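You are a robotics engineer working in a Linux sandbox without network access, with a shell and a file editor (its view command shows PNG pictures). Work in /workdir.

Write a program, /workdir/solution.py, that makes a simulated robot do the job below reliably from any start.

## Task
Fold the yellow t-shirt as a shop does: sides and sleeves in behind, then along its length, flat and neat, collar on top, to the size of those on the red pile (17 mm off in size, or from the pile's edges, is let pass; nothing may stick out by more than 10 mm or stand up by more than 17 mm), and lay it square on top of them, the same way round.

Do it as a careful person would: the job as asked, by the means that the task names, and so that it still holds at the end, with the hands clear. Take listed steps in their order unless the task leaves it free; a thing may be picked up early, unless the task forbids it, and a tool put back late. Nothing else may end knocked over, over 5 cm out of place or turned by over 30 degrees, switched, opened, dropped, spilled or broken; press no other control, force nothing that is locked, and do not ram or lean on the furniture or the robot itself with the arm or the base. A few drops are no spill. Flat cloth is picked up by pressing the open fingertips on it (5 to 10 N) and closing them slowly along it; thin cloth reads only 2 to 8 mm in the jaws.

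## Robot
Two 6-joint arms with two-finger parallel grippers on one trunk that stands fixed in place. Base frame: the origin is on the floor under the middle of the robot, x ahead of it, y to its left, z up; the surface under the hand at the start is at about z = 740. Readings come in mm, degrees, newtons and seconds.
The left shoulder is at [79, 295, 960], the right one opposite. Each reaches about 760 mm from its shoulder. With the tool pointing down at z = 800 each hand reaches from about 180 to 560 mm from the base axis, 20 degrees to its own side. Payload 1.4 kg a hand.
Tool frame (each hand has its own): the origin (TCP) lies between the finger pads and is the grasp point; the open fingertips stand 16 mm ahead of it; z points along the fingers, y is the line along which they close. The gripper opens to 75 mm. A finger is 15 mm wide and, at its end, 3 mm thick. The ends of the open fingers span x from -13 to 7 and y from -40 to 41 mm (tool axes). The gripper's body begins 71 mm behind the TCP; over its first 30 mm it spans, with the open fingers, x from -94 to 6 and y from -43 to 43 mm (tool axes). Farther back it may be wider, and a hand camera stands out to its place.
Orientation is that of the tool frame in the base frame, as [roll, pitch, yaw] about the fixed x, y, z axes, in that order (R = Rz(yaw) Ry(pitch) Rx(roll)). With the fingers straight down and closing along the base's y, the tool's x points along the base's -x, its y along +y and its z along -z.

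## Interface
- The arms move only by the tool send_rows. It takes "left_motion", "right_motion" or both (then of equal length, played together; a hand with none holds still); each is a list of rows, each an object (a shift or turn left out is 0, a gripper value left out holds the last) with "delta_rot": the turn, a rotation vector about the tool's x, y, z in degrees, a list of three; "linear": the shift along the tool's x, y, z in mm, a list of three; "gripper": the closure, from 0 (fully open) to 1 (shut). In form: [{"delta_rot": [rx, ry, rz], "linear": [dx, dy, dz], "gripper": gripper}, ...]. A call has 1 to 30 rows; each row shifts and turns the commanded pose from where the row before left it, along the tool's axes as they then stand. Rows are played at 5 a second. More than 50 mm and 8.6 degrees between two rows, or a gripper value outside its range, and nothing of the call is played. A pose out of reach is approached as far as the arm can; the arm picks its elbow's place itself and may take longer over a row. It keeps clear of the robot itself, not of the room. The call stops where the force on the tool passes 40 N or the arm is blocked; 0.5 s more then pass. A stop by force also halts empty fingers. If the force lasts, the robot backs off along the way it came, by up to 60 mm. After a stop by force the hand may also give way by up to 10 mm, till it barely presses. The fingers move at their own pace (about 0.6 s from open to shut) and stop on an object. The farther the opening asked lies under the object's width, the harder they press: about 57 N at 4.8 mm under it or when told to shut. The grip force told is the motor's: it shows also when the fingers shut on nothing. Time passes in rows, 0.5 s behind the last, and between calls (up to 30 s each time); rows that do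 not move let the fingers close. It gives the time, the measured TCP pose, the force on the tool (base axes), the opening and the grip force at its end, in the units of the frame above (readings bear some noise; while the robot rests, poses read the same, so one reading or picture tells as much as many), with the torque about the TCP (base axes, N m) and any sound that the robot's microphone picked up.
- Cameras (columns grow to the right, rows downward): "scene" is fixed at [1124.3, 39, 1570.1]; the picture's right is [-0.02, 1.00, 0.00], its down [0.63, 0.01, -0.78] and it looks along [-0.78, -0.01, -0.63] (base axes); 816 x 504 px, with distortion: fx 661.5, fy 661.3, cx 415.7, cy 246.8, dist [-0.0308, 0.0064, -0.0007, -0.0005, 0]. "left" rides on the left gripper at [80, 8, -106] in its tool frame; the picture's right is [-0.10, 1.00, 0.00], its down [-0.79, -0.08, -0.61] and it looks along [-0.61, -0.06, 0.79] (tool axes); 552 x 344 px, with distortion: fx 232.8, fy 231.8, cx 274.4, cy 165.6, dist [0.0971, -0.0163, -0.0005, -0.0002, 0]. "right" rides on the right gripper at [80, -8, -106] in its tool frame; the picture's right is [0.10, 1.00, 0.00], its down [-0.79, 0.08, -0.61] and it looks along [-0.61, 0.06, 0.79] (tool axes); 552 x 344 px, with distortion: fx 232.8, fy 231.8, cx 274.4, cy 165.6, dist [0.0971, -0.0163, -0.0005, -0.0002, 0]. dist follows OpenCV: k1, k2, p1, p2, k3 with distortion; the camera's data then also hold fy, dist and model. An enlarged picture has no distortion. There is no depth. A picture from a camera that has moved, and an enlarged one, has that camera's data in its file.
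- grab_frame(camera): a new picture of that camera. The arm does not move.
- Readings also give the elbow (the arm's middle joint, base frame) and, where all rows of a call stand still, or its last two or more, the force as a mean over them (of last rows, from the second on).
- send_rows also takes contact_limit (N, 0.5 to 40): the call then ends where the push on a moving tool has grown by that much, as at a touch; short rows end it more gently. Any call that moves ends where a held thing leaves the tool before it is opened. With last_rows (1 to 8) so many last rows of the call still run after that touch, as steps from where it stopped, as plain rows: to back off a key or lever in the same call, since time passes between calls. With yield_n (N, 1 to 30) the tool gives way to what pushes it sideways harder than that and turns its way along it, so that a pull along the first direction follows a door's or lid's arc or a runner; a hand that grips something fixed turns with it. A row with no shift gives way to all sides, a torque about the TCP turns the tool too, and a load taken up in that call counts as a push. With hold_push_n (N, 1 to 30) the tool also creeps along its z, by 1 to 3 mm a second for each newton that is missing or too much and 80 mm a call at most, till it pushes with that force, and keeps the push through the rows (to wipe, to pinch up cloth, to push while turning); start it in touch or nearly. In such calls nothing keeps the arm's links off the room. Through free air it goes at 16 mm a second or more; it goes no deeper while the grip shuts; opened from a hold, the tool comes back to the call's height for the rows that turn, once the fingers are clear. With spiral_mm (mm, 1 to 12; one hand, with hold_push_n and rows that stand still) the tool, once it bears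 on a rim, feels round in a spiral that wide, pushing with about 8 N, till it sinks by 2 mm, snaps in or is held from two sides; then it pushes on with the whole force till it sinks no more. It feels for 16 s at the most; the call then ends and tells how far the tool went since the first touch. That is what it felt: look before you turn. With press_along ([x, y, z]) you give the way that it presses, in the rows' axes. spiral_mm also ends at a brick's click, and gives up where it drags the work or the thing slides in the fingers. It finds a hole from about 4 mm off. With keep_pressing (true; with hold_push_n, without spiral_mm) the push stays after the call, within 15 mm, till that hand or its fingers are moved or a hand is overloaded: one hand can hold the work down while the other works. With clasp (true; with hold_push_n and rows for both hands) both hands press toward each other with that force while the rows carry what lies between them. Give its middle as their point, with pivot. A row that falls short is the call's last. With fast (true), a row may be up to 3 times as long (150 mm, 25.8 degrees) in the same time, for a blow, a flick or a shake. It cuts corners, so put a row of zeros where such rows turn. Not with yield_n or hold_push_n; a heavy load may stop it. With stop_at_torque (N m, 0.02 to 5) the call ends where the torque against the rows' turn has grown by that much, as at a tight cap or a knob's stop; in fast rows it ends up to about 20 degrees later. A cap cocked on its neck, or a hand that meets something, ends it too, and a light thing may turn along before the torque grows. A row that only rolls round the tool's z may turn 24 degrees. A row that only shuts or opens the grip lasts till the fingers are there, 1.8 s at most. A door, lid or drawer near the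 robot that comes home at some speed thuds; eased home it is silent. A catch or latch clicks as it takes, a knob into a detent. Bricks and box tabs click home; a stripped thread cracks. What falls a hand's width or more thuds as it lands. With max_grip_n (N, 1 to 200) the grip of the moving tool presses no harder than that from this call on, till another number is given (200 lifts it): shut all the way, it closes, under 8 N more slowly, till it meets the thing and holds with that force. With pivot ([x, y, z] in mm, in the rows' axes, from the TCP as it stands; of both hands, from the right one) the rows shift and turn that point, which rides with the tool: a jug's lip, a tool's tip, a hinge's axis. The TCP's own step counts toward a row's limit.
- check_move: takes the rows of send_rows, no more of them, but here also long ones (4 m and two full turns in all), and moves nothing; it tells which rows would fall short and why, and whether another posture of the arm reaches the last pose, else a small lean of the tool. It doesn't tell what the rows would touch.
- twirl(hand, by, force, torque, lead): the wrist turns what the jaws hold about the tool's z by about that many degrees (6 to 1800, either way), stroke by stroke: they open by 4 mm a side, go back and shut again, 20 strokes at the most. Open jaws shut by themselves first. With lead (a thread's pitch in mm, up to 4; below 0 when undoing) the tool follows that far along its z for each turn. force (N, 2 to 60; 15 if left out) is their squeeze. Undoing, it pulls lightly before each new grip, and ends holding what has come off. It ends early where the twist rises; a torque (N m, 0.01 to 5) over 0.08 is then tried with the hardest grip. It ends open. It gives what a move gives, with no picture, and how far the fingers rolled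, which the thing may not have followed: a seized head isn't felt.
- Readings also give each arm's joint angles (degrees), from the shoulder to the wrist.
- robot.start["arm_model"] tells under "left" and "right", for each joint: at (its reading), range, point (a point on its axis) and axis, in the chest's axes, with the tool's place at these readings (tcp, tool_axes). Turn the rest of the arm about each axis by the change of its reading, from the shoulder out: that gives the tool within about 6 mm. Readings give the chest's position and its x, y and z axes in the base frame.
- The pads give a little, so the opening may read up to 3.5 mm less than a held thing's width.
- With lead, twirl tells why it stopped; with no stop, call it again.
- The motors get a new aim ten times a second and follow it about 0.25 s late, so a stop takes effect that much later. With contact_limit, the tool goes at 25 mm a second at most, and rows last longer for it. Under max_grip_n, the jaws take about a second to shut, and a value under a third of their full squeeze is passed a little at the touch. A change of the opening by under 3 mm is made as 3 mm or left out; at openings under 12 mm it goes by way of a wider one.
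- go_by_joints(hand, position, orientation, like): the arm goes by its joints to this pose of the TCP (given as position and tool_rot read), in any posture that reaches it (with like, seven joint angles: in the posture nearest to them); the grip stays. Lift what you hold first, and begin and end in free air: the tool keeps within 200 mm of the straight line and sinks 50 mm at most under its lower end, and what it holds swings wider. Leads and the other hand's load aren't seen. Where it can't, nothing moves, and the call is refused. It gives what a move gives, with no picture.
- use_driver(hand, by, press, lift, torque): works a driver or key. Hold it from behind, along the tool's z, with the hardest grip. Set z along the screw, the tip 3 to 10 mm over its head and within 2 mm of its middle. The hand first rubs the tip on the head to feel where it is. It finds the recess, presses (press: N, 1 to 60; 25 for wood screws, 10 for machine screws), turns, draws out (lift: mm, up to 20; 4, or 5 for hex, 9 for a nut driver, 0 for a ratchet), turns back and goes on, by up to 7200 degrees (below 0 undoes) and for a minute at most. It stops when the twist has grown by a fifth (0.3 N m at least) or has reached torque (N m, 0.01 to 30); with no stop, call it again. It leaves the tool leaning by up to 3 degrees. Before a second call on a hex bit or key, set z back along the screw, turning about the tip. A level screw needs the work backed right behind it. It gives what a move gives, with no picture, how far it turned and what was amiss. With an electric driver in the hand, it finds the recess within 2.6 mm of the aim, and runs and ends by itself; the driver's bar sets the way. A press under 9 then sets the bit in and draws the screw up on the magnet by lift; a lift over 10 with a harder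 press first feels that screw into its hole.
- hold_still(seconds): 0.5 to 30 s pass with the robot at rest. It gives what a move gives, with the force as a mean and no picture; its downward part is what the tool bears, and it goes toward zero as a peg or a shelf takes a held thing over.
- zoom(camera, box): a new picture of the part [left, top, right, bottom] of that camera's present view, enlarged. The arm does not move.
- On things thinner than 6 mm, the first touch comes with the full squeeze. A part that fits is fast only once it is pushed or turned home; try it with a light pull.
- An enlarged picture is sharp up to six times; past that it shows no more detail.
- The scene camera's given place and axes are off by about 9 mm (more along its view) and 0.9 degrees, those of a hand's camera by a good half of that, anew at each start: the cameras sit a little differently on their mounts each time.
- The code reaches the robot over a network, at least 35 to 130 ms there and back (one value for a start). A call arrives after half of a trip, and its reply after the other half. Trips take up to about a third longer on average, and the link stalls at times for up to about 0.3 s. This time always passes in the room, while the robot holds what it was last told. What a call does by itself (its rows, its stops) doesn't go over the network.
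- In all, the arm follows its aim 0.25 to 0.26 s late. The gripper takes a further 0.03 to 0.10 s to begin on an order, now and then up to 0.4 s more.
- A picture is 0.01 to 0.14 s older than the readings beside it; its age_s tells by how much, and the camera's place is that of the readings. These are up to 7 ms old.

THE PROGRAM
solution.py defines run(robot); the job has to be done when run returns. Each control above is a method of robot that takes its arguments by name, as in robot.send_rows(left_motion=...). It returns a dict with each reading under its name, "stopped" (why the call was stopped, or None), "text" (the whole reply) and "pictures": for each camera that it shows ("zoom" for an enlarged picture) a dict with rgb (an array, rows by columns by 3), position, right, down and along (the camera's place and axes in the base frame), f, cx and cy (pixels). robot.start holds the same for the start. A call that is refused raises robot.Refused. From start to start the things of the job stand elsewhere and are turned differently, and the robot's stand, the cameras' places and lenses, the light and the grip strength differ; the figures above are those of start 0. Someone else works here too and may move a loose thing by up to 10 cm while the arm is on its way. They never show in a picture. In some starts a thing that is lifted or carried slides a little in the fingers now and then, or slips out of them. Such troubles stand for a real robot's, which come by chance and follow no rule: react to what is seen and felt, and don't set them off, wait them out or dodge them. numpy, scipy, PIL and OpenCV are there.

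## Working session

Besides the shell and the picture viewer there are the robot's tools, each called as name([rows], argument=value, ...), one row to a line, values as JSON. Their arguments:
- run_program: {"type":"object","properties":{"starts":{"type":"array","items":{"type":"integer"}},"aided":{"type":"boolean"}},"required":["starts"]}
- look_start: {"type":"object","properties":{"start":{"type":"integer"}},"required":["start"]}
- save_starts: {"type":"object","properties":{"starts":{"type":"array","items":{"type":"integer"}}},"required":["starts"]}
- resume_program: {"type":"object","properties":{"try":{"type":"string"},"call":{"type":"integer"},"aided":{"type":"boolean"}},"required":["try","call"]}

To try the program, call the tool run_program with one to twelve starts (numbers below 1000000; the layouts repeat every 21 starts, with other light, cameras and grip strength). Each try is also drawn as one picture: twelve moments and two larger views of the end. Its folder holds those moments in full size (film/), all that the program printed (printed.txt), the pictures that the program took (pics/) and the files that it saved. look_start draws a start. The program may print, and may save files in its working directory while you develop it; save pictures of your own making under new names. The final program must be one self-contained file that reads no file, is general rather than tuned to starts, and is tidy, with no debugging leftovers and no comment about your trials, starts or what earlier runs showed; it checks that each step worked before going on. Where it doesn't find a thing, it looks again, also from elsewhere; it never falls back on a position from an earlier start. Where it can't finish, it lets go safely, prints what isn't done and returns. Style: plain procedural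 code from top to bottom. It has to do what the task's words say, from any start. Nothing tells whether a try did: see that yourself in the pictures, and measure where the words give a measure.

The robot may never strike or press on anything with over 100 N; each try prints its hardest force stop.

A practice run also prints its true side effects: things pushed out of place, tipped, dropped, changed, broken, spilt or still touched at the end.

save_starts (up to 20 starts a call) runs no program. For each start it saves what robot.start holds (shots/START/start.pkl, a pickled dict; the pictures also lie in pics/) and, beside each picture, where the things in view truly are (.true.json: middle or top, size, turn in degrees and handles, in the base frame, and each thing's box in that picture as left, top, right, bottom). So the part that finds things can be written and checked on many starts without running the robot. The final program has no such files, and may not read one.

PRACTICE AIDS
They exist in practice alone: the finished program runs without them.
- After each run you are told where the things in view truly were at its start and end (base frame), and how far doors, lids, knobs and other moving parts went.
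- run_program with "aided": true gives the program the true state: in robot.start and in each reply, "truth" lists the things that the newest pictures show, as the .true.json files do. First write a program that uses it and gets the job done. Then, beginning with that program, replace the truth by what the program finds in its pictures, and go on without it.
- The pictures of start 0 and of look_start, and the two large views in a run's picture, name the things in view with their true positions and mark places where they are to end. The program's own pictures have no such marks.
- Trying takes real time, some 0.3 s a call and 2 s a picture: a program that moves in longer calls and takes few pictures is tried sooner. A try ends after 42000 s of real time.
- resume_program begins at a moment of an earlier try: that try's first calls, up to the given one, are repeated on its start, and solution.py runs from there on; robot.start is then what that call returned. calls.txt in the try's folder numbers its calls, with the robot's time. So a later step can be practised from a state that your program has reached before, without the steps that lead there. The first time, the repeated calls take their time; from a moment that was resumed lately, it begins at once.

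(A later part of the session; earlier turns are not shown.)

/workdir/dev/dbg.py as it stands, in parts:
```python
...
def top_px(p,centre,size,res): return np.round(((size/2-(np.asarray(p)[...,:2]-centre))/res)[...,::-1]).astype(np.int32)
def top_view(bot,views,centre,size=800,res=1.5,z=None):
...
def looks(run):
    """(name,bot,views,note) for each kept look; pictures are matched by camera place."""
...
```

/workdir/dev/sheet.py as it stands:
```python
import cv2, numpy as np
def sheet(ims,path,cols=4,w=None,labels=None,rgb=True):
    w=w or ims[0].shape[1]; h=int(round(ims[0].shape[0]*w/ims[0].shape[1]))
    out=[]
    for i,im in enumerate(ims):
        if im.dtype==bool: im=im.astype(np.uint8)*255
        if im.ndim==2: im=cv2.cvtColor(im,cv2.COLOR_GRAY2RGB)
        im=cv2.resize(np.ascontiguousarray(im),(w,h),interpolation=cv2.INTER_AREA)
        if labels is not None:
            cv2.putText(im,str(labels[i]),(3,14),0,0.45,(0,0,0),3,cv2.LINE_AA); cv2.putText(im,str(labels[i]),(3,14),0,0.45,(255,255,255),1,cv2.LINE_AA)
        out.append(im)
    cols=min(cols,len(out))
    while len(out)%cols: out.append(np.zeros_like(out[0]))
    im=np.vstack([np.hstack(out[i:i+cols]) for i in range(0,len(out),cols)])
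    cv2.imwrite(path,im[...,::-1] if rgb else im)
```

run_program(starts=[1,2,4,5,6,7,8,9,10,12,15,18], aided=true)

```text
start 1: the program ran to its end; ended at 134 s after 128 calls; force stops 0; side effects: none; picture: runs/007_start1/film.png
truly, at the start (base frame, mm): yellow t-shirt middle [508.0, -76.0, 773.0], its own corners (two of the hem, then the upper outer ends) [[446.0, -58.0, 741.0], [480.0, -75.0, 741.0], [513.0, -173.0, 741.0], [475.0, 11.0, 741.0]], the middle of its top edge [599.0, -112.0, 741.0], 22% lying open; folded red t-shirt middle [493.0, -376.0, 771.0], turned -109.0 degrees; folded red t-shirt middle [491.0, -370.0, 750.0], turned -112.0 degrees
truly, at the end (base frame, mm): yellow t-shirt middle [373.0, 57.0, 746.0], its own corners (two of the hem, then the upper outer ends) [[560.0, 228.0, 742.0], [574.0, -71.0, 752.0], [271.0, -175.0, 745.0], [280.0, 266.0, 745.0]], the middle of its top edge [375.0, 39.0, 746.0], 70% lying open

start 2: the program crashed; ended at 103 s after 94 calls; force stops 0; side effects: none; picture: runs/007_start2/film.png
truly, at the start (base frame, mm): yellow t-shirt middle [394.0, 143.0, 772.0], its own corners (two of the hem, then the upper outer ends) [[329.0, 145.0, 741.0], [366.0, 137.0, 741.0], [422.0, 50.0, 741.0], [341.0, 220.0, 741.0]], the middle of its top edge [491.0, 130.0, 741.0], 22% lying open; folded red t-shirt middle [426.0, -261.0, 771.0], turned -92.0 degrees; folded red t-shirt middle [425.0, -260.0, 750.0], turned -95.0 degrees
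truly, at the end (base frame, mm): yellow t-shirt middle [437.0, 496.0, 756.0], its own corners (two of the hem, then the upper outer ends) [[500.0, 502.0, 783.0], [502.0, 673.0, 767.0], [457.0, 464.0, 741.0], [530.0, 350.0, 741.0]], the middle of its top edge [353.0, 364.0, 742.0], 39% lying open; folded red t-shirt middle [426.0, -261.0, 771.0], turned -92.0 degrees; folded red t-shirt middle [425.0, -260.0, 750.0], turned -95.0 degrees
eal=281/874 L [357.4, 309.6, 760.8] F[-1.2, 0.8, 10.4] w4.7 R [208.2, -505.1, 1085.4] F[0.9, -0.2, -0.5] w36.0 
  pinch left want [355.2 308.1 741.3] got [356.3 309.3 744.7] [ -3.5  26.  129.7  19.2  98.1  52.4]
  #83 send_rows t=90.8 real=100/980 L [384.2, 72.6, 1363.8] F[-1.5, 2.1, -8.2] w4.3 R [208.0, -505.2, 1085.4] F[-0.5, 0.4, -1.2] w36.0 
  top [array([ 395.6,   62.8, 1352. ])] [{'name': 'yellow t-shirt', 'centre': [424.0, 59.0, 1151.0], 'corners': [[488.0, -38.0, 990.0], [541.0, 59.0, 1067.0], [364.0, 137.0, 996.0], [349.0, 12.0, 1205.0]], 'top_z': 1370.0, 'own_corners': [[356.0, 10.0, 1197.0], [424.0, 25.0, 1327.0], [532.0, 53.0, 1055.0], [487.0, -26.0, 980.0]], 'lies_open': 0.13, 'neck': [334.0, 101.0, 992.0]}]
  #85 send_rows t=94.8 real=103/1088 L [470.0, 676.7, 776.0] F[-3.2, -4.8, 1.9] w4.0 R [208.1, -505.1, 1085.6] F[0.4, -0.6, 0.3] w36.0 
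  laid left [477.4 673.7 755.2]
  #87 send_rows t=96.6 real=37/1128 L [470.9, 674.4, 932.5] F[-4.0, -5.0, -1.6] w36.0 R [208.1, -505.1, 1085.6] F[-0.5, -0.4, -0.9] w36.0 
  carried True
  #88 send_rows t=99.7 real=8/1136 L [277.8, 570.1, 1215.9] F[1.7, 1.5, 3.0] w74.9 R [253.2, -84.7, 1124.6] F[-1.8, -0.8, -1.5] w74.9 
  #91 send_rows t=103.0 real=9/1148 L [464.6, 323.8, 1167.2] F[-4.0, -1.7, -3.5] w74.9 R [253.2, -85.0, 1124.6] F[-0.1, 0.7, -0.4] w74.9 
LOOK stage1 True area 59928 {'name': 'yellow t-shirt', 'centre': [437.0, 496.0, 756.0], 'corners': [[323.0, 349.0, 758.0], [542.0, 353.0, 750.0], [511.0, 686.0, 751.0], [434.0, 688.0, 755.0]], 'top_z': 795.0, 'own_corners': [[500.0, 502.0, 783.0], [502.0, 673.0, 767.0], [457.0, 464.0, 741.0], [530.0, 350.0, 741.0]], 'lies_open': 0.39, 'neck': [353.0, 364.0, 742.0]}
Traceback (most recent call last):
  File "solution.py", line 33, in run
    ok,lay,near=spread_between(bot,shirt,tips,length(tips[0]-tips[1])-2*PINCH.inset+40,360,[[0,290],[0,-290],[-360,85],[-360,-85],[-180,190],[-180,-190]],wanted)
                ~~~~~~~~~~~~~~^^^^^^^^^^^^^^^^^^^^^^^^^^^^^^^^^^^^^^^^^^^^^^^^^^^^^^^^^^^^^^^^^^^^^^^^^^^^^^^^^^^^^^^^^^^^^^^^^^^^^^^^^^^^^^^^^^^^^^^^^^^^^^^^^^^
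  File "/workdir/dev/lib.py", line 945, in spread_between
    raise GiveUp("no way was found to lift the shirt with both hands")
lib.GiveUp: no way was found to lift the shirt with both hands

start 4: the program crashed; ended at 103 s after 94 calls; force stops 0; side effects: none; picture: runs/007_start4/film.png
truly, at the start (base frame, mm): yellow t-shirt middle [561.0, 57.0, 773.0], its own corners (two of the hem, then the upper outer ends) [[498.0, 71.0, 741.0], [533.0, 56.0, 741.0], [573.0, -39.0, 741.0], [522.0, 142.0, 741.0]], the middle of its top edge [654.0, 28.0, 741.0], 22% lying open; folded red t-shirt middle [441.0, -298.0, 771.0], turned -76.0 degrees; folded red t-shirt middle [439.0, -289.0, 750.0], turned -79.0 degrees
truly, at the end (base frame, mm): yellow t-shirt middle [477.0, 449.0, 754.0], its own corners (two of the hem, then the upper outer ends) [[480.0, 572.0, 769.0], [534.0, 546.0, 785.0], [535.0, 301.0, 746.0], [336.0, 316.0, 746.0]], the middle of its top edge [419.0, 314.0, 744.0], 40% lying open; folded red t-shirt middle [441.0, -298.0, 771.0], turned -76.0 degrees
=86.6 real=250/912 L [358.4, 322.7, 757.6] F[0.6, -0.2, 6.3] w3.2 R [202.7, -491.9, 1082.7] F[0.2, -0.5, 0.3] w36.0 
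  pinch left want [359.2 318.2 741.6] got [358.6 322.1 742.1] [ -1.7  28.8 124.5  18.9  84.9 -32. ]
  #83 send_rows t=89.5 real=94/1010 L [416.9, 45.2, 1352.1] F[-2.0, 3.3, -7.5] w2.9 R [202.6, -491.8, 1082.7] F[0.1, 0.1, 0.9] w36.0 
  top [array([ 418.8,   35.9, 1356.9])] [{'name': 'yellow t-shirt', 'centre': [445.0, -4.0, 1154.0], 'corners': [[466.0, -105.0, 1036.0], [529.0, 13.0, 1018.0], [483.0, 78.0, 991.0], [338.0, -57.0, 1010.0]], 'top_z': 1386.0, 'own_corners': [[381.0, 22.0, 1280.0], [363.0, -29.0, 1287.0], [471.0, -94.0, 1025.0], [349.0, -62.0, 1001.0]], 'lies_open': 0.16, 'neck': [480.0, 38.0, 983.0]}]
  #85 send_rows t=93.3 real=90/1103 L [495.7, 639.3, 765.0] F[-5.6, -3.4, 1.3] w2.7 R [202.7, -491.6, 1082.6] F[0.0, -0.3, 0.3] w36.0 
  laid left [497.8 646.1 750.1]
  #87 send_rows t=95.2 real=32/1138 L [503.9, 642.9, 924.5] F[1.2, 1.2, -0.9] w35.7 R [202.6, -491.6, 1082.6] F[0.6, -0.3, 0.7] w36.0 
  carried True
  #88 send_rows t=98.3 real=9/1146 L [324.5, 598.5, 1056.3] F[0.4, 0.5, -0.7] w74.8 R [239.9, -88.2, 1126.5] F[-0.4, 0.0, 2.2] w75.0 
  #91 send_rows t=102.8 real=9/1157 L [471.3, 272.1, 1197.2] F[-4.3, 2.0, -4.9] w74.8 R [495.2, -83.1, 1138.1] F[-5.9, -2.4, -5.4] w75.0 
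LOOK stage1 True area 57280 {'name': 'yellow t-shirt', 'centre': [477.0, 449.0, 754.0], 'corners': [[545.0, 297.0, 748.0], [565.0, 599.0, 749.0], [505.0, 664.0, 763.0], [329.0, 324.0, 743.0]], 'top_z': 789.0, 'own_corners': [[480.0, 572.0, 769.0], [534.0, 546.0, 785.0], [535.0, 301.0, 746.0], [336.0, 316.0, 746.0]], 'lies_open': 0.4, 'neck': [419.0, 314.0, 744.0]}
Traceback (most recent call last):
  File "solution.py", line 33, in run
    ok,lay,near=spread_between(bot,shirt,tips,length(tips[0]-tips[1])-2*PINCH.inset+40,360,[[0,290],[0,-290],[-360,85],[-360,-85],[-180,190],[-180,-190]],wanted)
                ~~~~~~~~~~~~~~^^^^^^^^^^^^^^^^^^^^^^^^^^^^^^^^^^^^^^^^^^^^^^^^^^^^^^^^^^^^^^^^^^^^^^^^^^^^^^^^^^^^^^^^^^^^^^^^^^^^^^^^^^^^^^^^^^^^^^^^^^^^^^^^^^^
  File "/workdir/dev/lib.py", line 945, in spread_between
    raise GiveUp("no way was found to lift the shirt with both hands")
lib.GiveUp: no way was found to lift the shirt with both hands

start 5: the program ran to its end; ended at 143 s after 128 calls; force stops 0; side effects: none; picture: runs/007_start5/film.png
truly, at the start (base frame, mm): yellow t-shirt middle [461.0, -253.0, 773.0], its own corners (two of the hem, then the upper outer ends) [[401.0, -230.0, 741.0], [434.0, -250.0, 741.0], [460.0, -349.0, 741.0], [434.0, -163.0, 741.0]], the middle of its top edge [550.0, -294.0, 741.0], 22% lying open; folded red t-shirt middle [522.0, -508.0, 771.0], turned -80.0 degrees; folded red t-shirt middle [522.0, -499.0, 750.0], turned -82.0 degrees
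truly, at the end (base frame, mm): yellow t-shirt middle [377.0, -167.0, 755.0], its own corners (two of the hem, then the upper outer ends) [[265.0, -254.0, 755.0], [456.0, -306.0, 762.0], [503.0, -68.0, 743.0], [427.0, -114.0, 743.0]], the middle of its top edge [401.0, -24.0, 742.0], 39% lying open

start 6: the program crashed; ended at 108 s after 101 calls; force stops 0; side effects: none; picture: runs/007_start6/film.png
truly, at the start (base frame, mm): yellow t-shirt middle [535.0, 56.0, 772.0], its own corners (two of the hem, then the upper outer ends) [[471.0, 50.0, 741.0], [508.0, 47.0, 741.0], [577.0, -31.0, 741.0], [470.0, 125.0, 741.0]], the middle of its top edge [632.0, 59.0, 741.0], 22% lying open; folded red t-shirt middle [405.0, -262.0, 771.0], turned -87.0 degrees; folded red t-shirt middle [405.0, -258.0, 750.0], turned -90.0 degrees
truly, at the end (base frame, mm): yellow t-shirt middle [504.0, 448.0, 755.0], its own corners (two of the hem, then the upper outer ends) [[476.0, 563.0, 757.0], [517.0, 538.0, 769.0], [571.0, 285.0, 742.0], [512.0, 289.0, 753.0]], the middle of its top edge [448.0, 333.0, 745.0], 38% lying open
l=297/948 L [372.7, 311.6, 758.6] F[-0.1, 1.4, 6.9] w4.1 R [201.3, -499.4, 1085.0] F[-0.4, -1.2, 0.9] w50.0 
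  pinch left want [369.4 307.2 741.1] got [373.3 313.1 742.5] [  0.5  28.7 125.1  19.   84.4 -33.5]
  #90 send_rows t=96.2 real=77/1033 L [405.5, 46.4, 1358.5] F[-1.7, 2.8, -7.8] w3.8 R [201.3, -499.3, 1085.0] F[0.0, 0.2, -0.4] w50.0 
  top [array([ 415.9,   37.6, 1350.2])] [{'name': 'yellow t-shirt', 'centre': [434.0, -10.0, 1145.0], 'corners': [[483.0, -136.0, 1032.0], [505.0, 38.0, 980.0], [373.0, 48.0, 1295.0], [399.0, -64.0, 1244.0]], 'top_z': 1378.0, 'own_corners': [[380.0, 54.0, 1288.0], [369.0, 16.0, 1268.0], [472.0, -132.0, 1021.0], [432.0, -82.0, 1001.0]], 'lies_open': 0.12, 'neck': [472.0, -7.0, 974.0]}]
  #92 send_rows t=100.3 real=69/1106 L [497.0, 643.3, 772.9] F[-6.0, -4.0, 2.1] w3.8 R [201.6, -499.1, 1085.0] F[0.8, -0.6, 0.7] w50.0 
  laid left [501.9 645.6 754.2]
  #94 send_rows t=102.5 real=28/1137 L [498.4, 645.5, 932.2] F[-5.5, -2.1, -2.2] w49.7 R [201.2, -499.3, 1085.0] F[-0.9, 0.6, 0.2] w50.0 
  carried True
  #95 send_rows t=104.9 real=8/1145 L [433.8, 367.3, 1262.7] F[1.8, -0.1, 0.8] w74.7 R [240.8, -86.7, 1122.3] F[2.3, -0.9, 2.9] w75.1 
  #98 send_rows t=107.5 real=5/1152 L [414.5, 134.8, 1141.0] F[2.8, -2.1, 3.9] w74.7 R [439.1, -174.5, 1214.0] F[-1.9, -0.3, -2.6] w75.1 
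LOOK stage1 True area 59200 {'name': 'yellow t-shirt', 'centre': [504.0, 448.0, 755.0], 'corners': [[582.0, 287.0, 742.0], [589.0, 574.0, 747.0], [516.0, 668.0, 769.0], [386.0, 330.0, 749.0]], 'top_z': 792.0, 'own_corners': [[476.0, 563.0, 757.0], [517.0, 538.0, 769.0], [571.0, 285.0, 742.0], [512.0, 289.0, 753.0]], 'lies_open': 0.38, 'neck': [448.0, 333.0, 745.0]}
Traceback (most recent call last):
  File "solution.py", line 33, in run
    ok,lay,near=spread_between(bot,shirt,tips,length(tips[0]-tips[1])-2*PINCH.inset+40,360,[[0,290],[0,-290],[-360,85],[-360,-85],[-180,190],[-180,-190]],wanted)
                ~~~~~~~~~~~~~~^^^^^^^^^^^^^^^^^^^^^^^^^^^^^^^^^^^^^^^^^^^^^^^^^^^^^^^^^^^^^^^^^^^^^^^^^^^^^^^^^^^^^^^^^^^^^^^^^^^^^^^^^^^^^^^^^^^^^^^^^^^^^^^^^^^
  File "/workdir/dev/lib.py", line 945, in spread_between
    raise GiveUp("no way was found to lift the shirt with both hands")
lib.GiveUp: no way was found to lift the shirt with both hands

start 7: the program crashed; ended at 97 s after 94 calls; force stops 0; side effects: none; picture: runs/007_start7/film.png
truly, at the start (base frame, mm): yellow t-shirt middle [507.0, 12.0, 772.0], its own corners (two of the hem, then the upper outer ends) [[443.0, 13.0, 741.0], [481.0, 5.0, 741.0], [538.0, -80.0, 741.0], [453.0, 88.0, 741.0]], the middle of its top edge [605.0, 1.0, 741.0], 22% lying open; folded red t-shirt middle [459.0, -360.0, 771.0], turned -92.0 degrees; folded red t-shirt middle [457.0, -359.0, 750.0], turned -94.0 degrees
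truly, at the end (base frame, mm): yellow t-shirt middle [433.0, 468.0, 756.0], its own corners (two of the hem, then the upper outer ends) [[496.0, 671.0, 778.0], [515.0, 547.0, 742.0], [380.0, 306.0, 741.0], [518.0, 376.0, 750.0]], the middle of its top edge [410.0, 299.0, 770.0], 35% lying open
ows t=82.0 real=60/765 L [435.4, 250.1, 758.3] F[-4.5, 0.9, 7.5] w3.7 R [205.7, -501.8, 1084.2] F[0.1, -0.5, -0.8] w49.9 
  pinch left want [441.  248.5 741.3] got [433.  252.6 740.5] [  6.8  39.  105.6  31.2  98.5  60.3]
  #83 send_rows t=84.8 real=89/859 L [381.6, 70.3, 1370.8] F[-0.8, 2.2, -7.6] w3.2 R [205.7, -501.8, 1084.2] F[0.5, 0.2, 0.2] w49.9 
  top [array([ 393.5,   60.2, 1354.4])] [{'name': 'yellow t-shirt', 'centre': [416.0, 73.0, 1121.0], 'corners': [[386.0, -21.0, 1150.0], [466.0, 8.0, 1030.0], [441.0, 164.0, 990.0], [336.0, 113.0, 937.0]], 'top_z': 1373.0, 'own_corners': [[367.0, 47.0, 1343.0], [393.0, -20.0, 1159.0], [440.0, 131.0, 909.0], [381.0, 22.0, 1049.0]], 'lies_open': 0.1, 'neck': [360.0, 81.0, 962.0]}]
  #85 send_rows t=88.7 real=119/980 L [462.1, 673.7, 776.1] F[-4.3, -5.4, 1.5] w3.2 R [205.7, -501.8, 1084.2] F[0.3, -0.1, 0.1] w49.9 
  laid left [473.8 669.3 754.4]
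  #87 send_rows t=90.5 real=41/1024 L [458.4, 679.1, 940.0] F[-5.0, -5.4, -1.8] w50.6 R [205.6, -501.8, 1084.2] F[0.6, -0.2, -0.5] w49.9 
  carried True
  #88 send_rows t=93.5 real=16/1040 L [277.3, 574.3, 1217.0] F[0.3, -0.1, -1.5] w75.0 R [244.0, -90.0, 1124.9] F[3.7, -0.2, 2.9] w75.0 
  #91 send_rows t=96.6 real=7/1049 L [467.4, 327.2, 1162.9] F[3.4, 3.4, 2.7] w75.0 R [244.0, -90.1, 1124.7] F[0.3, -0.3, 0.3] w75.0 
LOOK stage1 True area 51700 {'name': 'yellow t-shirt', 'centre': [433.0, 468.0, 756.0], 'corners': [[529.0, 380.0, 749.0], [497.0, 679.0, 770.0], [407.0, 678.0, 743.0], [364.0, 288.0, 774.0]], 'top_z': 800.0, 'own_corners': [[496.0, 671.0, 778.0], [515.0, 547.0, 742.0], [380.0, 306.0, 741.0], [518.0, 376.0, 750.0]], 'lies_open': 0.35, 'neck': [410.0, 299.0, 770.0]}
Traceback (most recent call last):
  File "solution.py", line 33, in run
    ok,lay,near=spread_between(bot,shirt,tips,length(tips[0]-tips[1])-2*PINCH.inset+40,360,[[0,290],[0,-290],[-360,85],[-360,-85],[-180,190],[-180,-190]],wanted)
                ~~~~~~~~~~~~~~^^^^^^^^^^^^^^^^^^^^^^^^^^^^^^^^^^^^^^^^^^^^^^^^^^^^^^^^^^^^^^^^^^^^^^^^^^^^^^^^^^^^^^^^^^^^^^^^^^^^^^^^^^^^^^^^^^^^^^^^^^^^^^^^^^^
  File "/workdir/dev/lib.py", line 945, in spread_between
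    raise GiveUp("no way was found to lift the shirt with both hands")
lib.GiveUp: no way was found to lift the shirt with both hands

start 8: the program crashed; ended at 97 s after 94 calls; force stops 0; side effects: none; picture: runs/007_start8/film.png
truly, at the start (base frame, mm): yellow t-shirt middle [484.0, 98.0, 772.0], its own corners (two of the hem, then the upper outer ends) [[419.0, 100.0, 741.0], [456.0, 92.0, 741.0], [513.0, 5.0, 741.0], [430.0, 174.0, 741.0]], the middle of its top edge [581.0, 86.0, 741.0], 22% lying open; folded red t-shirt middle [506.0, -257.0, 771.0], turned -71.0 degrees; folded red t-shirt middle [504.0, -252.0, 750.0], turned -73.0 degrees
truly, at the end (base frame, mm): yellow t-shirt middle [479.0, 432.0, 753.0], its own corners (two of the hem, then the upper outer ends) [[459.0, 474.0, 766.0], [519.0, 616.0, 776.0], [527.0, 381.0, 741.0], [508.0, 228.0, 745.0]], the middle of its top edge [508.0, 354.0, 742.0], 37% lying open
rows t=83.3 real=54/685 L [393.1, 316.2, 758.8] F[-0.6, 0.0, 8.6] w3.5 R [207.2, -511.7, 1089.0] F[0.5, -1.5, 0.3] w28.2 
  pinch left want [394.7 314.8 741.4] got [393.4 317.4 742.3] [ -1.2  33.3 116.8  21.6  86.5 -20.8]
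  #83 send_rows t=86.2 real=76/768 L [412.7, 45.0, 1356.0] F[0.6, 2.2, 0.0] w3.2 R [207.1, -511.7, 1089.0] F[0.4, 0.3, 0.2] w28.2 
  top [array([ 419.3,   36.1, 1352.8])] [{'name': 'yellow t-shirt', 'centre': [441.0, -6.0, 1123.0], 'corners': [[414.0, -130.0, 963.0], [538.0, -45.0, 1039.0], [502.0, 49.0, 948.0], [371.0, -39.0, 1159.0]], 'top_z': 1382.0, 'own_corners': [[412.0, 51.0, 1182.0], [394.0, 24.0, 1340.0], [529.0, -42.0, 1026.0], [420.0, -120.0, 952.0]], 'lies_open': 0.13, 'neck': [520.0, 15.0, 959.0]}]
  #85 send_rows t=90.2 real=114/886 L [494.3, 642.5, 772.2] F[-0.4, -0.7, 1.4] w2.6 R [207.1, -511.6, 1088.9] F[0.8, -0.5, 0.2] w28.2 
  laid left [497.7 646.4 753.4]
  #87 send_rows t=92.1 real=52/943 L [496.9, 643.3, 926.9] F[0.8, -0.4, -2.6] w27.8 R [207.1, -511.6, 1088.9] F[0.6, 0.9, 0.3] w28.2 
  carried True
  #88 send_rows t=94.5 real=7/950 L [433.3, 368.0, 1259.0] F[3.9, -1.2, 5.4] w74.9 R [250.3, -87.8, 1124.7] F[-1.9, 0.8, -2.7] w74.6 
  #91 send_rows t=97.0 real=6/959 L [414.3, 138.7, 1136.4] F[-1.2, 1.4, -1.7] w74.9 R [447.4, -177.0, 1229.3] F[-1.4, -0.8, -1.9] w74.6 
LOOK stage1 True area 57104 {'name': 'yellow t-shirt', 'centre': [479.0, 432.0, 753.0], 'corners': [[425.0, 244.0, 745.0], [520.0, 231.0, 747.0], [527.0, 667.0, 761.0], [492.0, 651.0, 743.0]], 'top_z': 779.0, 'own_corners': [[459.0, 474.0, 766.0], [519.0, 616.0, 776.0], [527.0, 381.0, 741.0], [508.0, 228.0, 745.0]], 'lies_open': 0.37, 'neck': [508.0, 354.0, 742.0]}
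Traceback (most recent call last):
  File "solution.py", line 33, in run
    ok,lay,near=spread_between(bot,shirt,tips,length(tips[0]-tips[1])-2*PINCH.inset+40,360,[[0,290],[0,-290],[-360,85],[-360,-85],[-180,190],[-180,-190]],wanted)
                ~~~~~~~~~~~~~~^^^^^^^^^^^^^^^^^^^^^^^^^^^^^^^^^^^^^^^^^^^^^^^^^^^^^^^^^^^^^^^^^^^^^^^^^^^^^^^^^^^^^^^^^^^^^^^^^^^^^^^^^^^^^^^^^^^^^^^^^^^^^^^^^^^
  File "/workdir/dev/lib.py", line 945, in spread_between
    raise GiveUp("no way was found to lift the shirt with both hands")
lib.GiveUp: no way was found to lift the shirt with both hands

start 9: the program crashed; ended at 91 s after 94 calls; force stops 0; side effects: none; picture: runs/007_start9/film.png
truly, at the start (base frame, mm): yellow t-shirt middle [505.0, -5.0, 773.0], its own corners (two of the hem, then the upper outer ends) [[447.0, 22.0, 741.0], [478.0, 0.0, 741.0], [496.0, -101.0, 741.0], [486.0, 86.0, 741.0]], the middle of its top edge [590.0, -54.0, 741.0], 22% lying open; folded red t-shirt middle [436.0, -361.0, 771.0], turned -67.0 degrees; folded red t-shirt middle [433.0, -359.0, 750.0], turned -69.0 degrees
truly, at the end (base frame, mm): yellow t-shirt middle [440.0, 399.0, 753.0], its own corners (two of the hem, then the upper outer ends) [[453.0, 466.0, 765.0], [447.0, 560.0, 753.0], [410.0, 295.0, 765.0], [354.0, 344.0, 741.0]], the middle of its top edge [532.0, 228.0, 750.0], 44% lying open
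_rows t=78.2 real=54/661 L [485.9, 221.2, 758.8] F[0.9, -0.4, 8.8] w2.5 R [208.7, -499.8, 1084.5] F[0.4, -0.6, 0.6] w28.1 
  pinch left want [487.7 221.4 741.3] got [486.  219.9 742.8] [ 11.6  51.4  82.7  39.7  82.7 -44.7]
  #83 send_rows t=80.8 real=65/729 L [420.3, 66.7, 1354.8] F[-2.1, 2.7, -7.8] w1.2 R [208.6, -499.8, 1084.4] F[1.0, -1.1, 1.1] w28.1 
  top [array([ 423.2,   56. , 1356.9])] [{'name': 'yellow t-shirt', 'centre': [409.0, 30.0, 1083.0], 'corners': [[439.0, -109.0, 1117.0], [455.0, -109.0, 1114.0], [424.0, 142.0, 955.0], [359.0, 108.0, 937.0]], 'top_z': 1370.0, 'own_corners': [[427.0, -39.0, 1188.0], [421.0, -2.0, 1273.0], [447.0, 1.0, 980.0], [378.0, -60.0, 947.0]], 'lies_open': 0.15, 'neck': [380.0, 115.0, 909.0]}]
  #85 send_rows t=84.6 real=97/828 L [420.0, 661.1, 767.1] F[-3.9, -4.6, 1.8] w1.2 R [208.6, -499.7, 1084.4] F[1.4, -0.7, 0.8] w28.1 
  laid left [421.7 668.1 753.1]
  #87 send_rows t=86.4 real=41/872 L [427.2, 667.8, 926.9] F[-3.0, -3.5, -1.5] w28.2 R [208.6, -499.7, 1084.4] F[0.5, 0.0, 0.8] w28.1 
  carried True
  #88 send_rows t=89.5 real=9/881 L [291.3, 483.3, 992.3] F[1.2, 3.3, 0.8] w74.8 R [247.0, -87.1, 1126.0] F[-3.1, 1.3, -2.3] w74.7 
  #91 send_rows t=91.0 real=4/887 L [456.5, 319.5, 1160.1] F[-3.2, -0.4, -2.9] w74.8 R [246.5, -86.6, 1125.6] F[0.2, -0.3, 0.4] w74.7 
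LOOK stage1 True area 59580 {'name': 'yellow t-shirt', 'centre': [440.0, 399.0, 753.0], 'corners': [[507.0, 232.0, 748.0], [581.0, 260.0, 749.0], [439.0, 663.0, 756.0], [429.0, 667.0, 753.0]], 'top_z': 795.0, 'own_corners': [[453.0, 466.0, 765.0], [447.0, 560.0, 753.0], [410.0, 295.0, 765.0], [354.0, 344.0, 741.0]], 'lies_open': 0.44, 'neck': [532.0, 228.0, 750.0]}
Traceback (most recent call last):
  File "solution.py", line 33, in run
    ok,lay,near=spread_between(bot,shirt,tips,length(tips[0]-tips[1])-2*PINCH.inset+40,360,[[0,290],[0,-290],[-360,85],[-360,-85],[-180,190],[-180,-190]],wanted)
                ~~~~~~~~~~~~~~^^^^^^^^^^^^^^^^^^^^^^^^^^^^^^^^^^^^^^^^^^^^^^^^^^^^^^^^^^^^^^^^^^^^^^^^^^^^^^^^^^^^^^^^^^^^^^^^^^^^^^^^^^^^^^^^^^^^^^^^^^^^^^^^^^^
  File "/workdir/dev/lib.py", line 945, in spread_between
    raise GiveUp("no way was found to lift the shirt with both hands")
lib.GiveUp: no way was found to lift the shirt with both hands

start 10: the program crashed; ended at 93 s after 94 calls; force stops 0; side effects: none; picture: runs/007_start10/film.png
truly, at the start (base frame, mm): yellow t-shirt middle [513.0, -39.0, 772.0], its own corners (two of the hem, then the upper outer ends) [[456.0, -8.0, 741.0], [486.0, -32.0, 741.0], [498.0, -134.0, 741.0], [499.0, 54.0, 741.0]], the middle of its top edge [594.0, -93.0, 741.0], 22% lying open; folded red t-shirt middle [399.0, -309.0, 771.0], turned -76.0 degrees; folded red t-shirt middle [397.0, -300.0, 750.0], turned -78.0 degrees
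truly, at the end (base frame, mm): yellow t-shirt middle [464.0, 566.0, 757.0], its own corners (two of the hem, then the upper outer ends) [[510.0, 437.0, 742.0], [512.0, 380.0, 742.0], [529.0, 715.0, 756.0], [496.0, 660.0, 783.0]], the middle of its top edge [548.0, 674.0, 754.0], 30% lying open; folded red t-shirt middle [399.0, -309.0, 771.0], turned -76.0 degrees
7.2 real=76/697 L [445.8, 269.9, 761.6] F[-0.6, 0.1, 11.2] w7.8 R [205.4, -504.1, 1084.6] F[-0.4, -0.2, -0.6] w44.0 
  pinch left want [444.4 267.  741.5] got [443.4 271.1 743.1] [  3.9  39.2 106.   26.5  93.5  19.3]
  #83 send_rows t=80.0 real=123/825 L [376.6, 70.2, 1377.5] F[-1.2, 0.5, -3.9] w7.0 R [205.3, -504.1, 1084.6] F[1.3, 0.0, 0.3] w44.0 
  top [array([ 396. ,   61.4, 1357.3])] [{'name': 'yellow t-shirt', 'centre': [413.0, 48.0, 1238.0], 'corners': [[367.0, -2.0, 1123.0], [471.0, 21.0, 1328.0], [467.0, 89.0, 1034.0], [334.0, 48.0, 1316.0]], 'top_z': 1393.0, 'own_corners': [[446.0, 100.0, 1069.0], [467.0, 89.0, 1034.0], [424.0, 24.0, 1392.0], [393.0, 33.0, 1351.0]], 'lies_open': 0.08, 'neck': [415.0, 14.0, 1348.0]}]
  #85 send_rows t=84.0 real=157/989 L [472.9, 681.7, 788.9] F[-2.9, -3.5, 2.9] w7.0 R [205.3, -504.1, 1084.6] F[-0.7, -0.5, 0.0] w44.0 
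  laid left [478.9 671.  760.2]
  #87 send_rows t=85.9 real=51/1045 L [472.3, 680.2, 941.4] F[1.9, 2.1, -1.1] w44.0 R [205.3, -504.1, 1084.6] F[0.0, -0.4, 0.1] w44.0 
  carried True
  #88 send_rows t=88.9 real=21/1066 L [433.7, 419.9, 1117.9] F[-0.2, 0.6, 0.3] w75.0 R [245.1, -87.8, 1124.7] F[-2.7, -0.9, -2.9] w75.0 
  #91 send_rows t=93.0 real=7/1076 L [355.3, 316.2, 1174.5] F[-1.6, -1.3, -3.1] w75.0 R [244.7, -87.3, 1124.6] F[-0.2, -0.3, 0.7] w75.0 
LOOK stage1 True area 43092 {'name': 'yellow t-shirt', 'centre': [464.0, 566.0, 757.0], 'corners': [[520.0, 373.0, 742.0], [563.0, 689.0, 742.0], [462.0, 705.0, 763.0], [394.0, 388.0, 758.0]], 'top_z': 813.0, 'own_corners': [[510.0, 437.0, 742.0], [512.0, 380.0, 742.0], [529.0, 715.0, 756.0], [496.0, 660.0, 783.0]], 'lies_open': 0.3, 'neck': [548.0, 674.0, 754.0]}
Traceback (most recent call last):
  File "solution.py", line 33, in run
    ok,lay,near=spread_between(bot,shirt,tips,length(tips[0]-tips[1])-2*PINCH.inset+40,360,[[0,290],[0,-290],[-360,85],[-360,-85],[-180,190],[-180,-190]],wanted)
                ~~~~~~~~~~~~~~^^^^^^^^^^^^^^^^^^^^^^^^^^^^^^^^^^^^^^^^^^^^^^^^^^^^^^^^^^^^^^^^^^^^^^^^^^^^^^^^^^^^^^^^^^^^^^^^^^^^^^^^^^^^^^^^^^^^^^^^^^^^^^^^^^^
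  File "/workdir/dev/lib.py", line 945, in spread_between
    raise GiveUp("no way was found to lift the shirt with both hands")
lib.GiveUp: no way was found to lift the shirt with both hands

start 12: the program ran to its end; ended at 150 s after 152 calls; force stops 0; side effects: none; picture: runs/007_start12/film.png
truly, at the start (base frame, mm): yellow t-shirt middle [482.0, -128.0, 772.0], its own corners (two of the hem, then the upper outer ends) [[419.0, -145.0, 741.0], [457.0, -141.0, 741.0], [537.0, -208.0, 741.0], [408.0, -70.0, 741.0]], the middle of its top edge [578.0, -111.0, 741.0], 23% lying open; folded red t-shirt middle [466.0, -403.0, 771.0], turned -81.0 degrees; folded red t-shirt middle [466.0, -394.0, 750.0], turned -84.0 degrees
truly, at the end (base frame, mm): yellow t-shirt middle [394.0, 21.0, 746.0], its own corners (two of the hem, then the upper outer ends) [[571.0, 189.0, 744.0], [596.0, -110.0, 742.0], [302.0, -213.0, 747.0], [305.0, 250.0, 748.0]], the middle of its top edge [376.0, 11.0, 746.0], 70% lying open

start 15: the program crashed; ended at 92 s after 94 calls; force stops 0; side effects: none; picture: runs/007_start15/film.png
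truly, at the start (base frame, mm): yellow t-shirt middle [546.0, 124.0, 773.0], its own corners (two of the hem, then the upper outer ends) [[483.0, 137.0, 741.0], [518.0, 123.0, 741.0], [559.0, 28.0, 741.0], [506.0, 209.0, 741.0]], the middle of its top edge [640.0, 96.0, 741.0], 22% lying open; folded red t-shirt middle [548.0, -281.0, 771.0], turned -94.0 degrees; folded red t-shirt middle [546.0, -281.0, 750.0], turned -97.0 degrees
truly, at the end (base frame, mm): yellow t-shirt middle [466.0, 537.0, 758.0], its own corners (two of the hem, then the upper outer ends) [[505.0, 335.0, 748.0], [443.0, 348.0, 769.0], [513.0, 621.0, 783.0], [551.0, 543.0, 766.0]], the middle of its top edge [515.0, 680.0, 779.0], 33% lying open; folded red t-shirt middle [548.0, -281.0, 771.0], turned -94.0 degrees; folded red t-shirt middle [546.0, -281.0, 750.0], turned -97.0 degrees
.8 real=75/733 L [439.6, 289.1, 756.9] F[-1.8, 1.5, 11.4] w7.2 R [198.5, -492.0, 1079.8] F[0.2, -0.4, 0.8] w44.1 
  pinch left want [443.6 287.9 741.3] got [439.9 289.2 741.5] [  0.2  41.  102.6  32.9  99.   63.6]
  #83 send_rows t=81.6 real=127/864 L [419.7, 45.2, 1354.6] F[-3.0, 2.2, -7.3] w6.1 R [198.4, -492.1, 1079.8] F[0.2, -0.7, -0.2] w44.1 
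  top [array([ 423.5,   33.9, 1352.4])] [{'name': 'yellow t-shirt', 'centre': [455.0, 44.0, 1215.0], 'corners': [[498.0, -10.0, 993.0], [500.0, 72.0, 1245.0], [398.0, 66.0, 1287.0], [368.0, 13.0, 1034.0]], 'top_z': 1376.0, 'own_corners': [[462.0, -2.0, 996.0], [368.0, 13.0, 1034.0], [411.0, 20.0, 1327.0], [436.0, 2.0, 1227.0]], 'lies_open': 0.08, 'neck': [426.0, 27.0, 1355.0]}]
  #85 send_rows t=85.5 real=152/1020 L [498.0, 643.5, 776.2] F[-5.8, -4.4, 2.3] w4.9 R [198.6, -491.9, 1079.8] F[-0.5, -0.9, -0.6] w44.1 
  laid left [506.  645.2 761.5]
  #87 send_rows t=87.6 real=50/1081 L [497.5, 644.1, 929.0] F[-0.8, -0.5, -1.3] w43.8 R [198.4, -492.0, 1079.8] F[0.1, 0.0, 0.4] w44.1 
  carried True
  #88 send_rows t=90.7 real=13/1094 L [434.5, 366.3, 1258.4] F[-3.3, 1.8, -6.3] w74.8 R [436.9, -177.3, 1211.7] F[-2.7, -1.6, -4.8] w75.1 
  #91 send_rows t=92.2 real=3/1099 L [409.3, 133.0, 1135.5] F[1.7, -1.1, 2.6] w74.8 R [495.5, -82.9, 1143.3] F[-0.9, -1.0, 0.6] w75.1 
LOOK stage1 True area 53540 {'name': 'yellow t-shirt', 'centre': [466.0, 537.0, 758.0], 'corners': [[537.0, 348.0, 752.0], [537.0, 677.0, 768.0], [467.0, 678.0, 759.0], [386.0, 353.0, 745.0]], 'top_z': 804.0, 'own_corners': [[505.0, 335.0, 748.0], [443.0, 348.0, 769.0], [513.0, 621.0, 783.0], [551.0, 543.0, 766.0]], 'lies_open': 0.33, 'neck': [515.0, 680.0, 779.0]}
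Traceback (most recent call last):
  File "solution.py", line 33, in run
    ok,lay,near=spread_between(bot,shirt,tips,length(tips[0]-tips[1])-2*PINCH.inset+40,360,[[0,290],[0,-290],[-360,85],[-360,-85],[-180,190],[-180,-190]],wanted)
                ~~~~~~~~~~~~~~^^^^^^^^^^^^^^^^^^^^^^^^^^^^^^^^^^^^^^^^^^^^^^^^^^^^^^^^^^^^^^^^^^^^^^^^^^^^^^^^^^^^^^^^^^^^^^^^^^^^^^^^^^^^^^^^^^^^^^^^^^^^^^^^^^^
  File "/workdir/dev/lib.py", line 945, in spread_between
    raise GiveUp("no way was found to lift the shirt with both hands")
lib.GiveUp: no way was found to lift the shirt with both hands

start 18: the program ran to its end; ended at 133 s after 128 calls; force stops 0; side effects: none; picture: runs/007_start18/film.png
truly, at the start (base frame, mm): yellow t-shirt middle [433.0, -186.0, 772.0], its own corners (two of the hem, then the upper outer ends) [[370.0, -170.0, 741.0], [405.0, -186.0, 741.0], [442.0, -282.0, 741.0], [396.0, -100.0, 741.0]], the middle of its top edge [525.0, -217.0, 741.0], 22% lying open; folded red t-shirt middle [469.0, -453.0, 771.0], turned -58.0 degrees; folded red t-shirt middle [465.0, -455.0, 750.0], turned -61.0 degrees
truly, at the end (base frame, mm): yellow t-shirt middle [363.0, 206.0, 751.0], its own corners (two of the hem, then the upper outer ends) [[515.0, 358.0, 764.0], [304.0, 302.0, 770.0], [356.0, -35.0, 752.0], [349.0, 253.0, 741.0]], the middle of its top edge [259.0, 144.0, 742.0], 41% lying open
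```

```bash
cd /workdir; cat > dev/show.py <<'E'
"""show.py run [starts] : top-down pictures of all kept looks"""
from dbg import *
import glob,os
def draw(name,bot,views,k,size=760,res=2.0,centre=None):
    o=k['outline']; c=(o.max(0)+o.min(0))/2 if centre is None else centre
    im=top_view(bot,[v for v in views if v.camera!='scene'] ,c,size,res).copy()
    for t in k.get('truth') or []:
        if 'yellow' in t['name'] and 'own_corners' in t:
            for p,col in zip(t['own_corners']+[t['neck']],[(0,0,255),(0,200,255),(255,0,0),(255,0,255),(255,255,255)]):
                cv2.circle(im,tuple(top_px(np.array(p),c,size,res).tolist()),3,col,1,cv2.LINE_AA)
    for line in k.get('lines',[]): cv2.polylines(im,[top_px(np.array(line),c,size,res)],False,(0,0,0),1,cv2.LINE_AA)
    for p in k.get('marks',[]): cv2.drawMarker(im,tuple(top_px(np.array(p),c,size,res).tolist()),(0,0,0),cv2.MARKER_CROSS,7)
    return im
if __name__=='__main__':
    ims=[];lab=[]; opt=dict(a.split('=') for a in sys.argv[2:] if '=' in a); S=[a for a in sys.argv[2:] if '=' not in a]
    runs=[f'{sys.argv[1]}_start{s}' for s in S] or sorted((os.path.basename(p) for p in glob.glob(f'/workdir/runs/{sys.argv[1]}_*')),key=lambda r:int(r.split('start')[1]))
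    for r in runs:
        for name,bot,views,k in eval('looks(r)[%s]'%opt.get('k',':')):
            ims.append(draw(name,bot,views,k,int(opt.get('size',700)),float(opt.get('res',2.2)))); lab.append(f"{r.split('start')[1]} #{k['n']} {name}")
    sheet(ims,'/workdir/view/a.png',int(opt.get('cols',6)),labels=lab)
E
dev/py dev/show.py 007 k=1:
```

```text
(no output)
```

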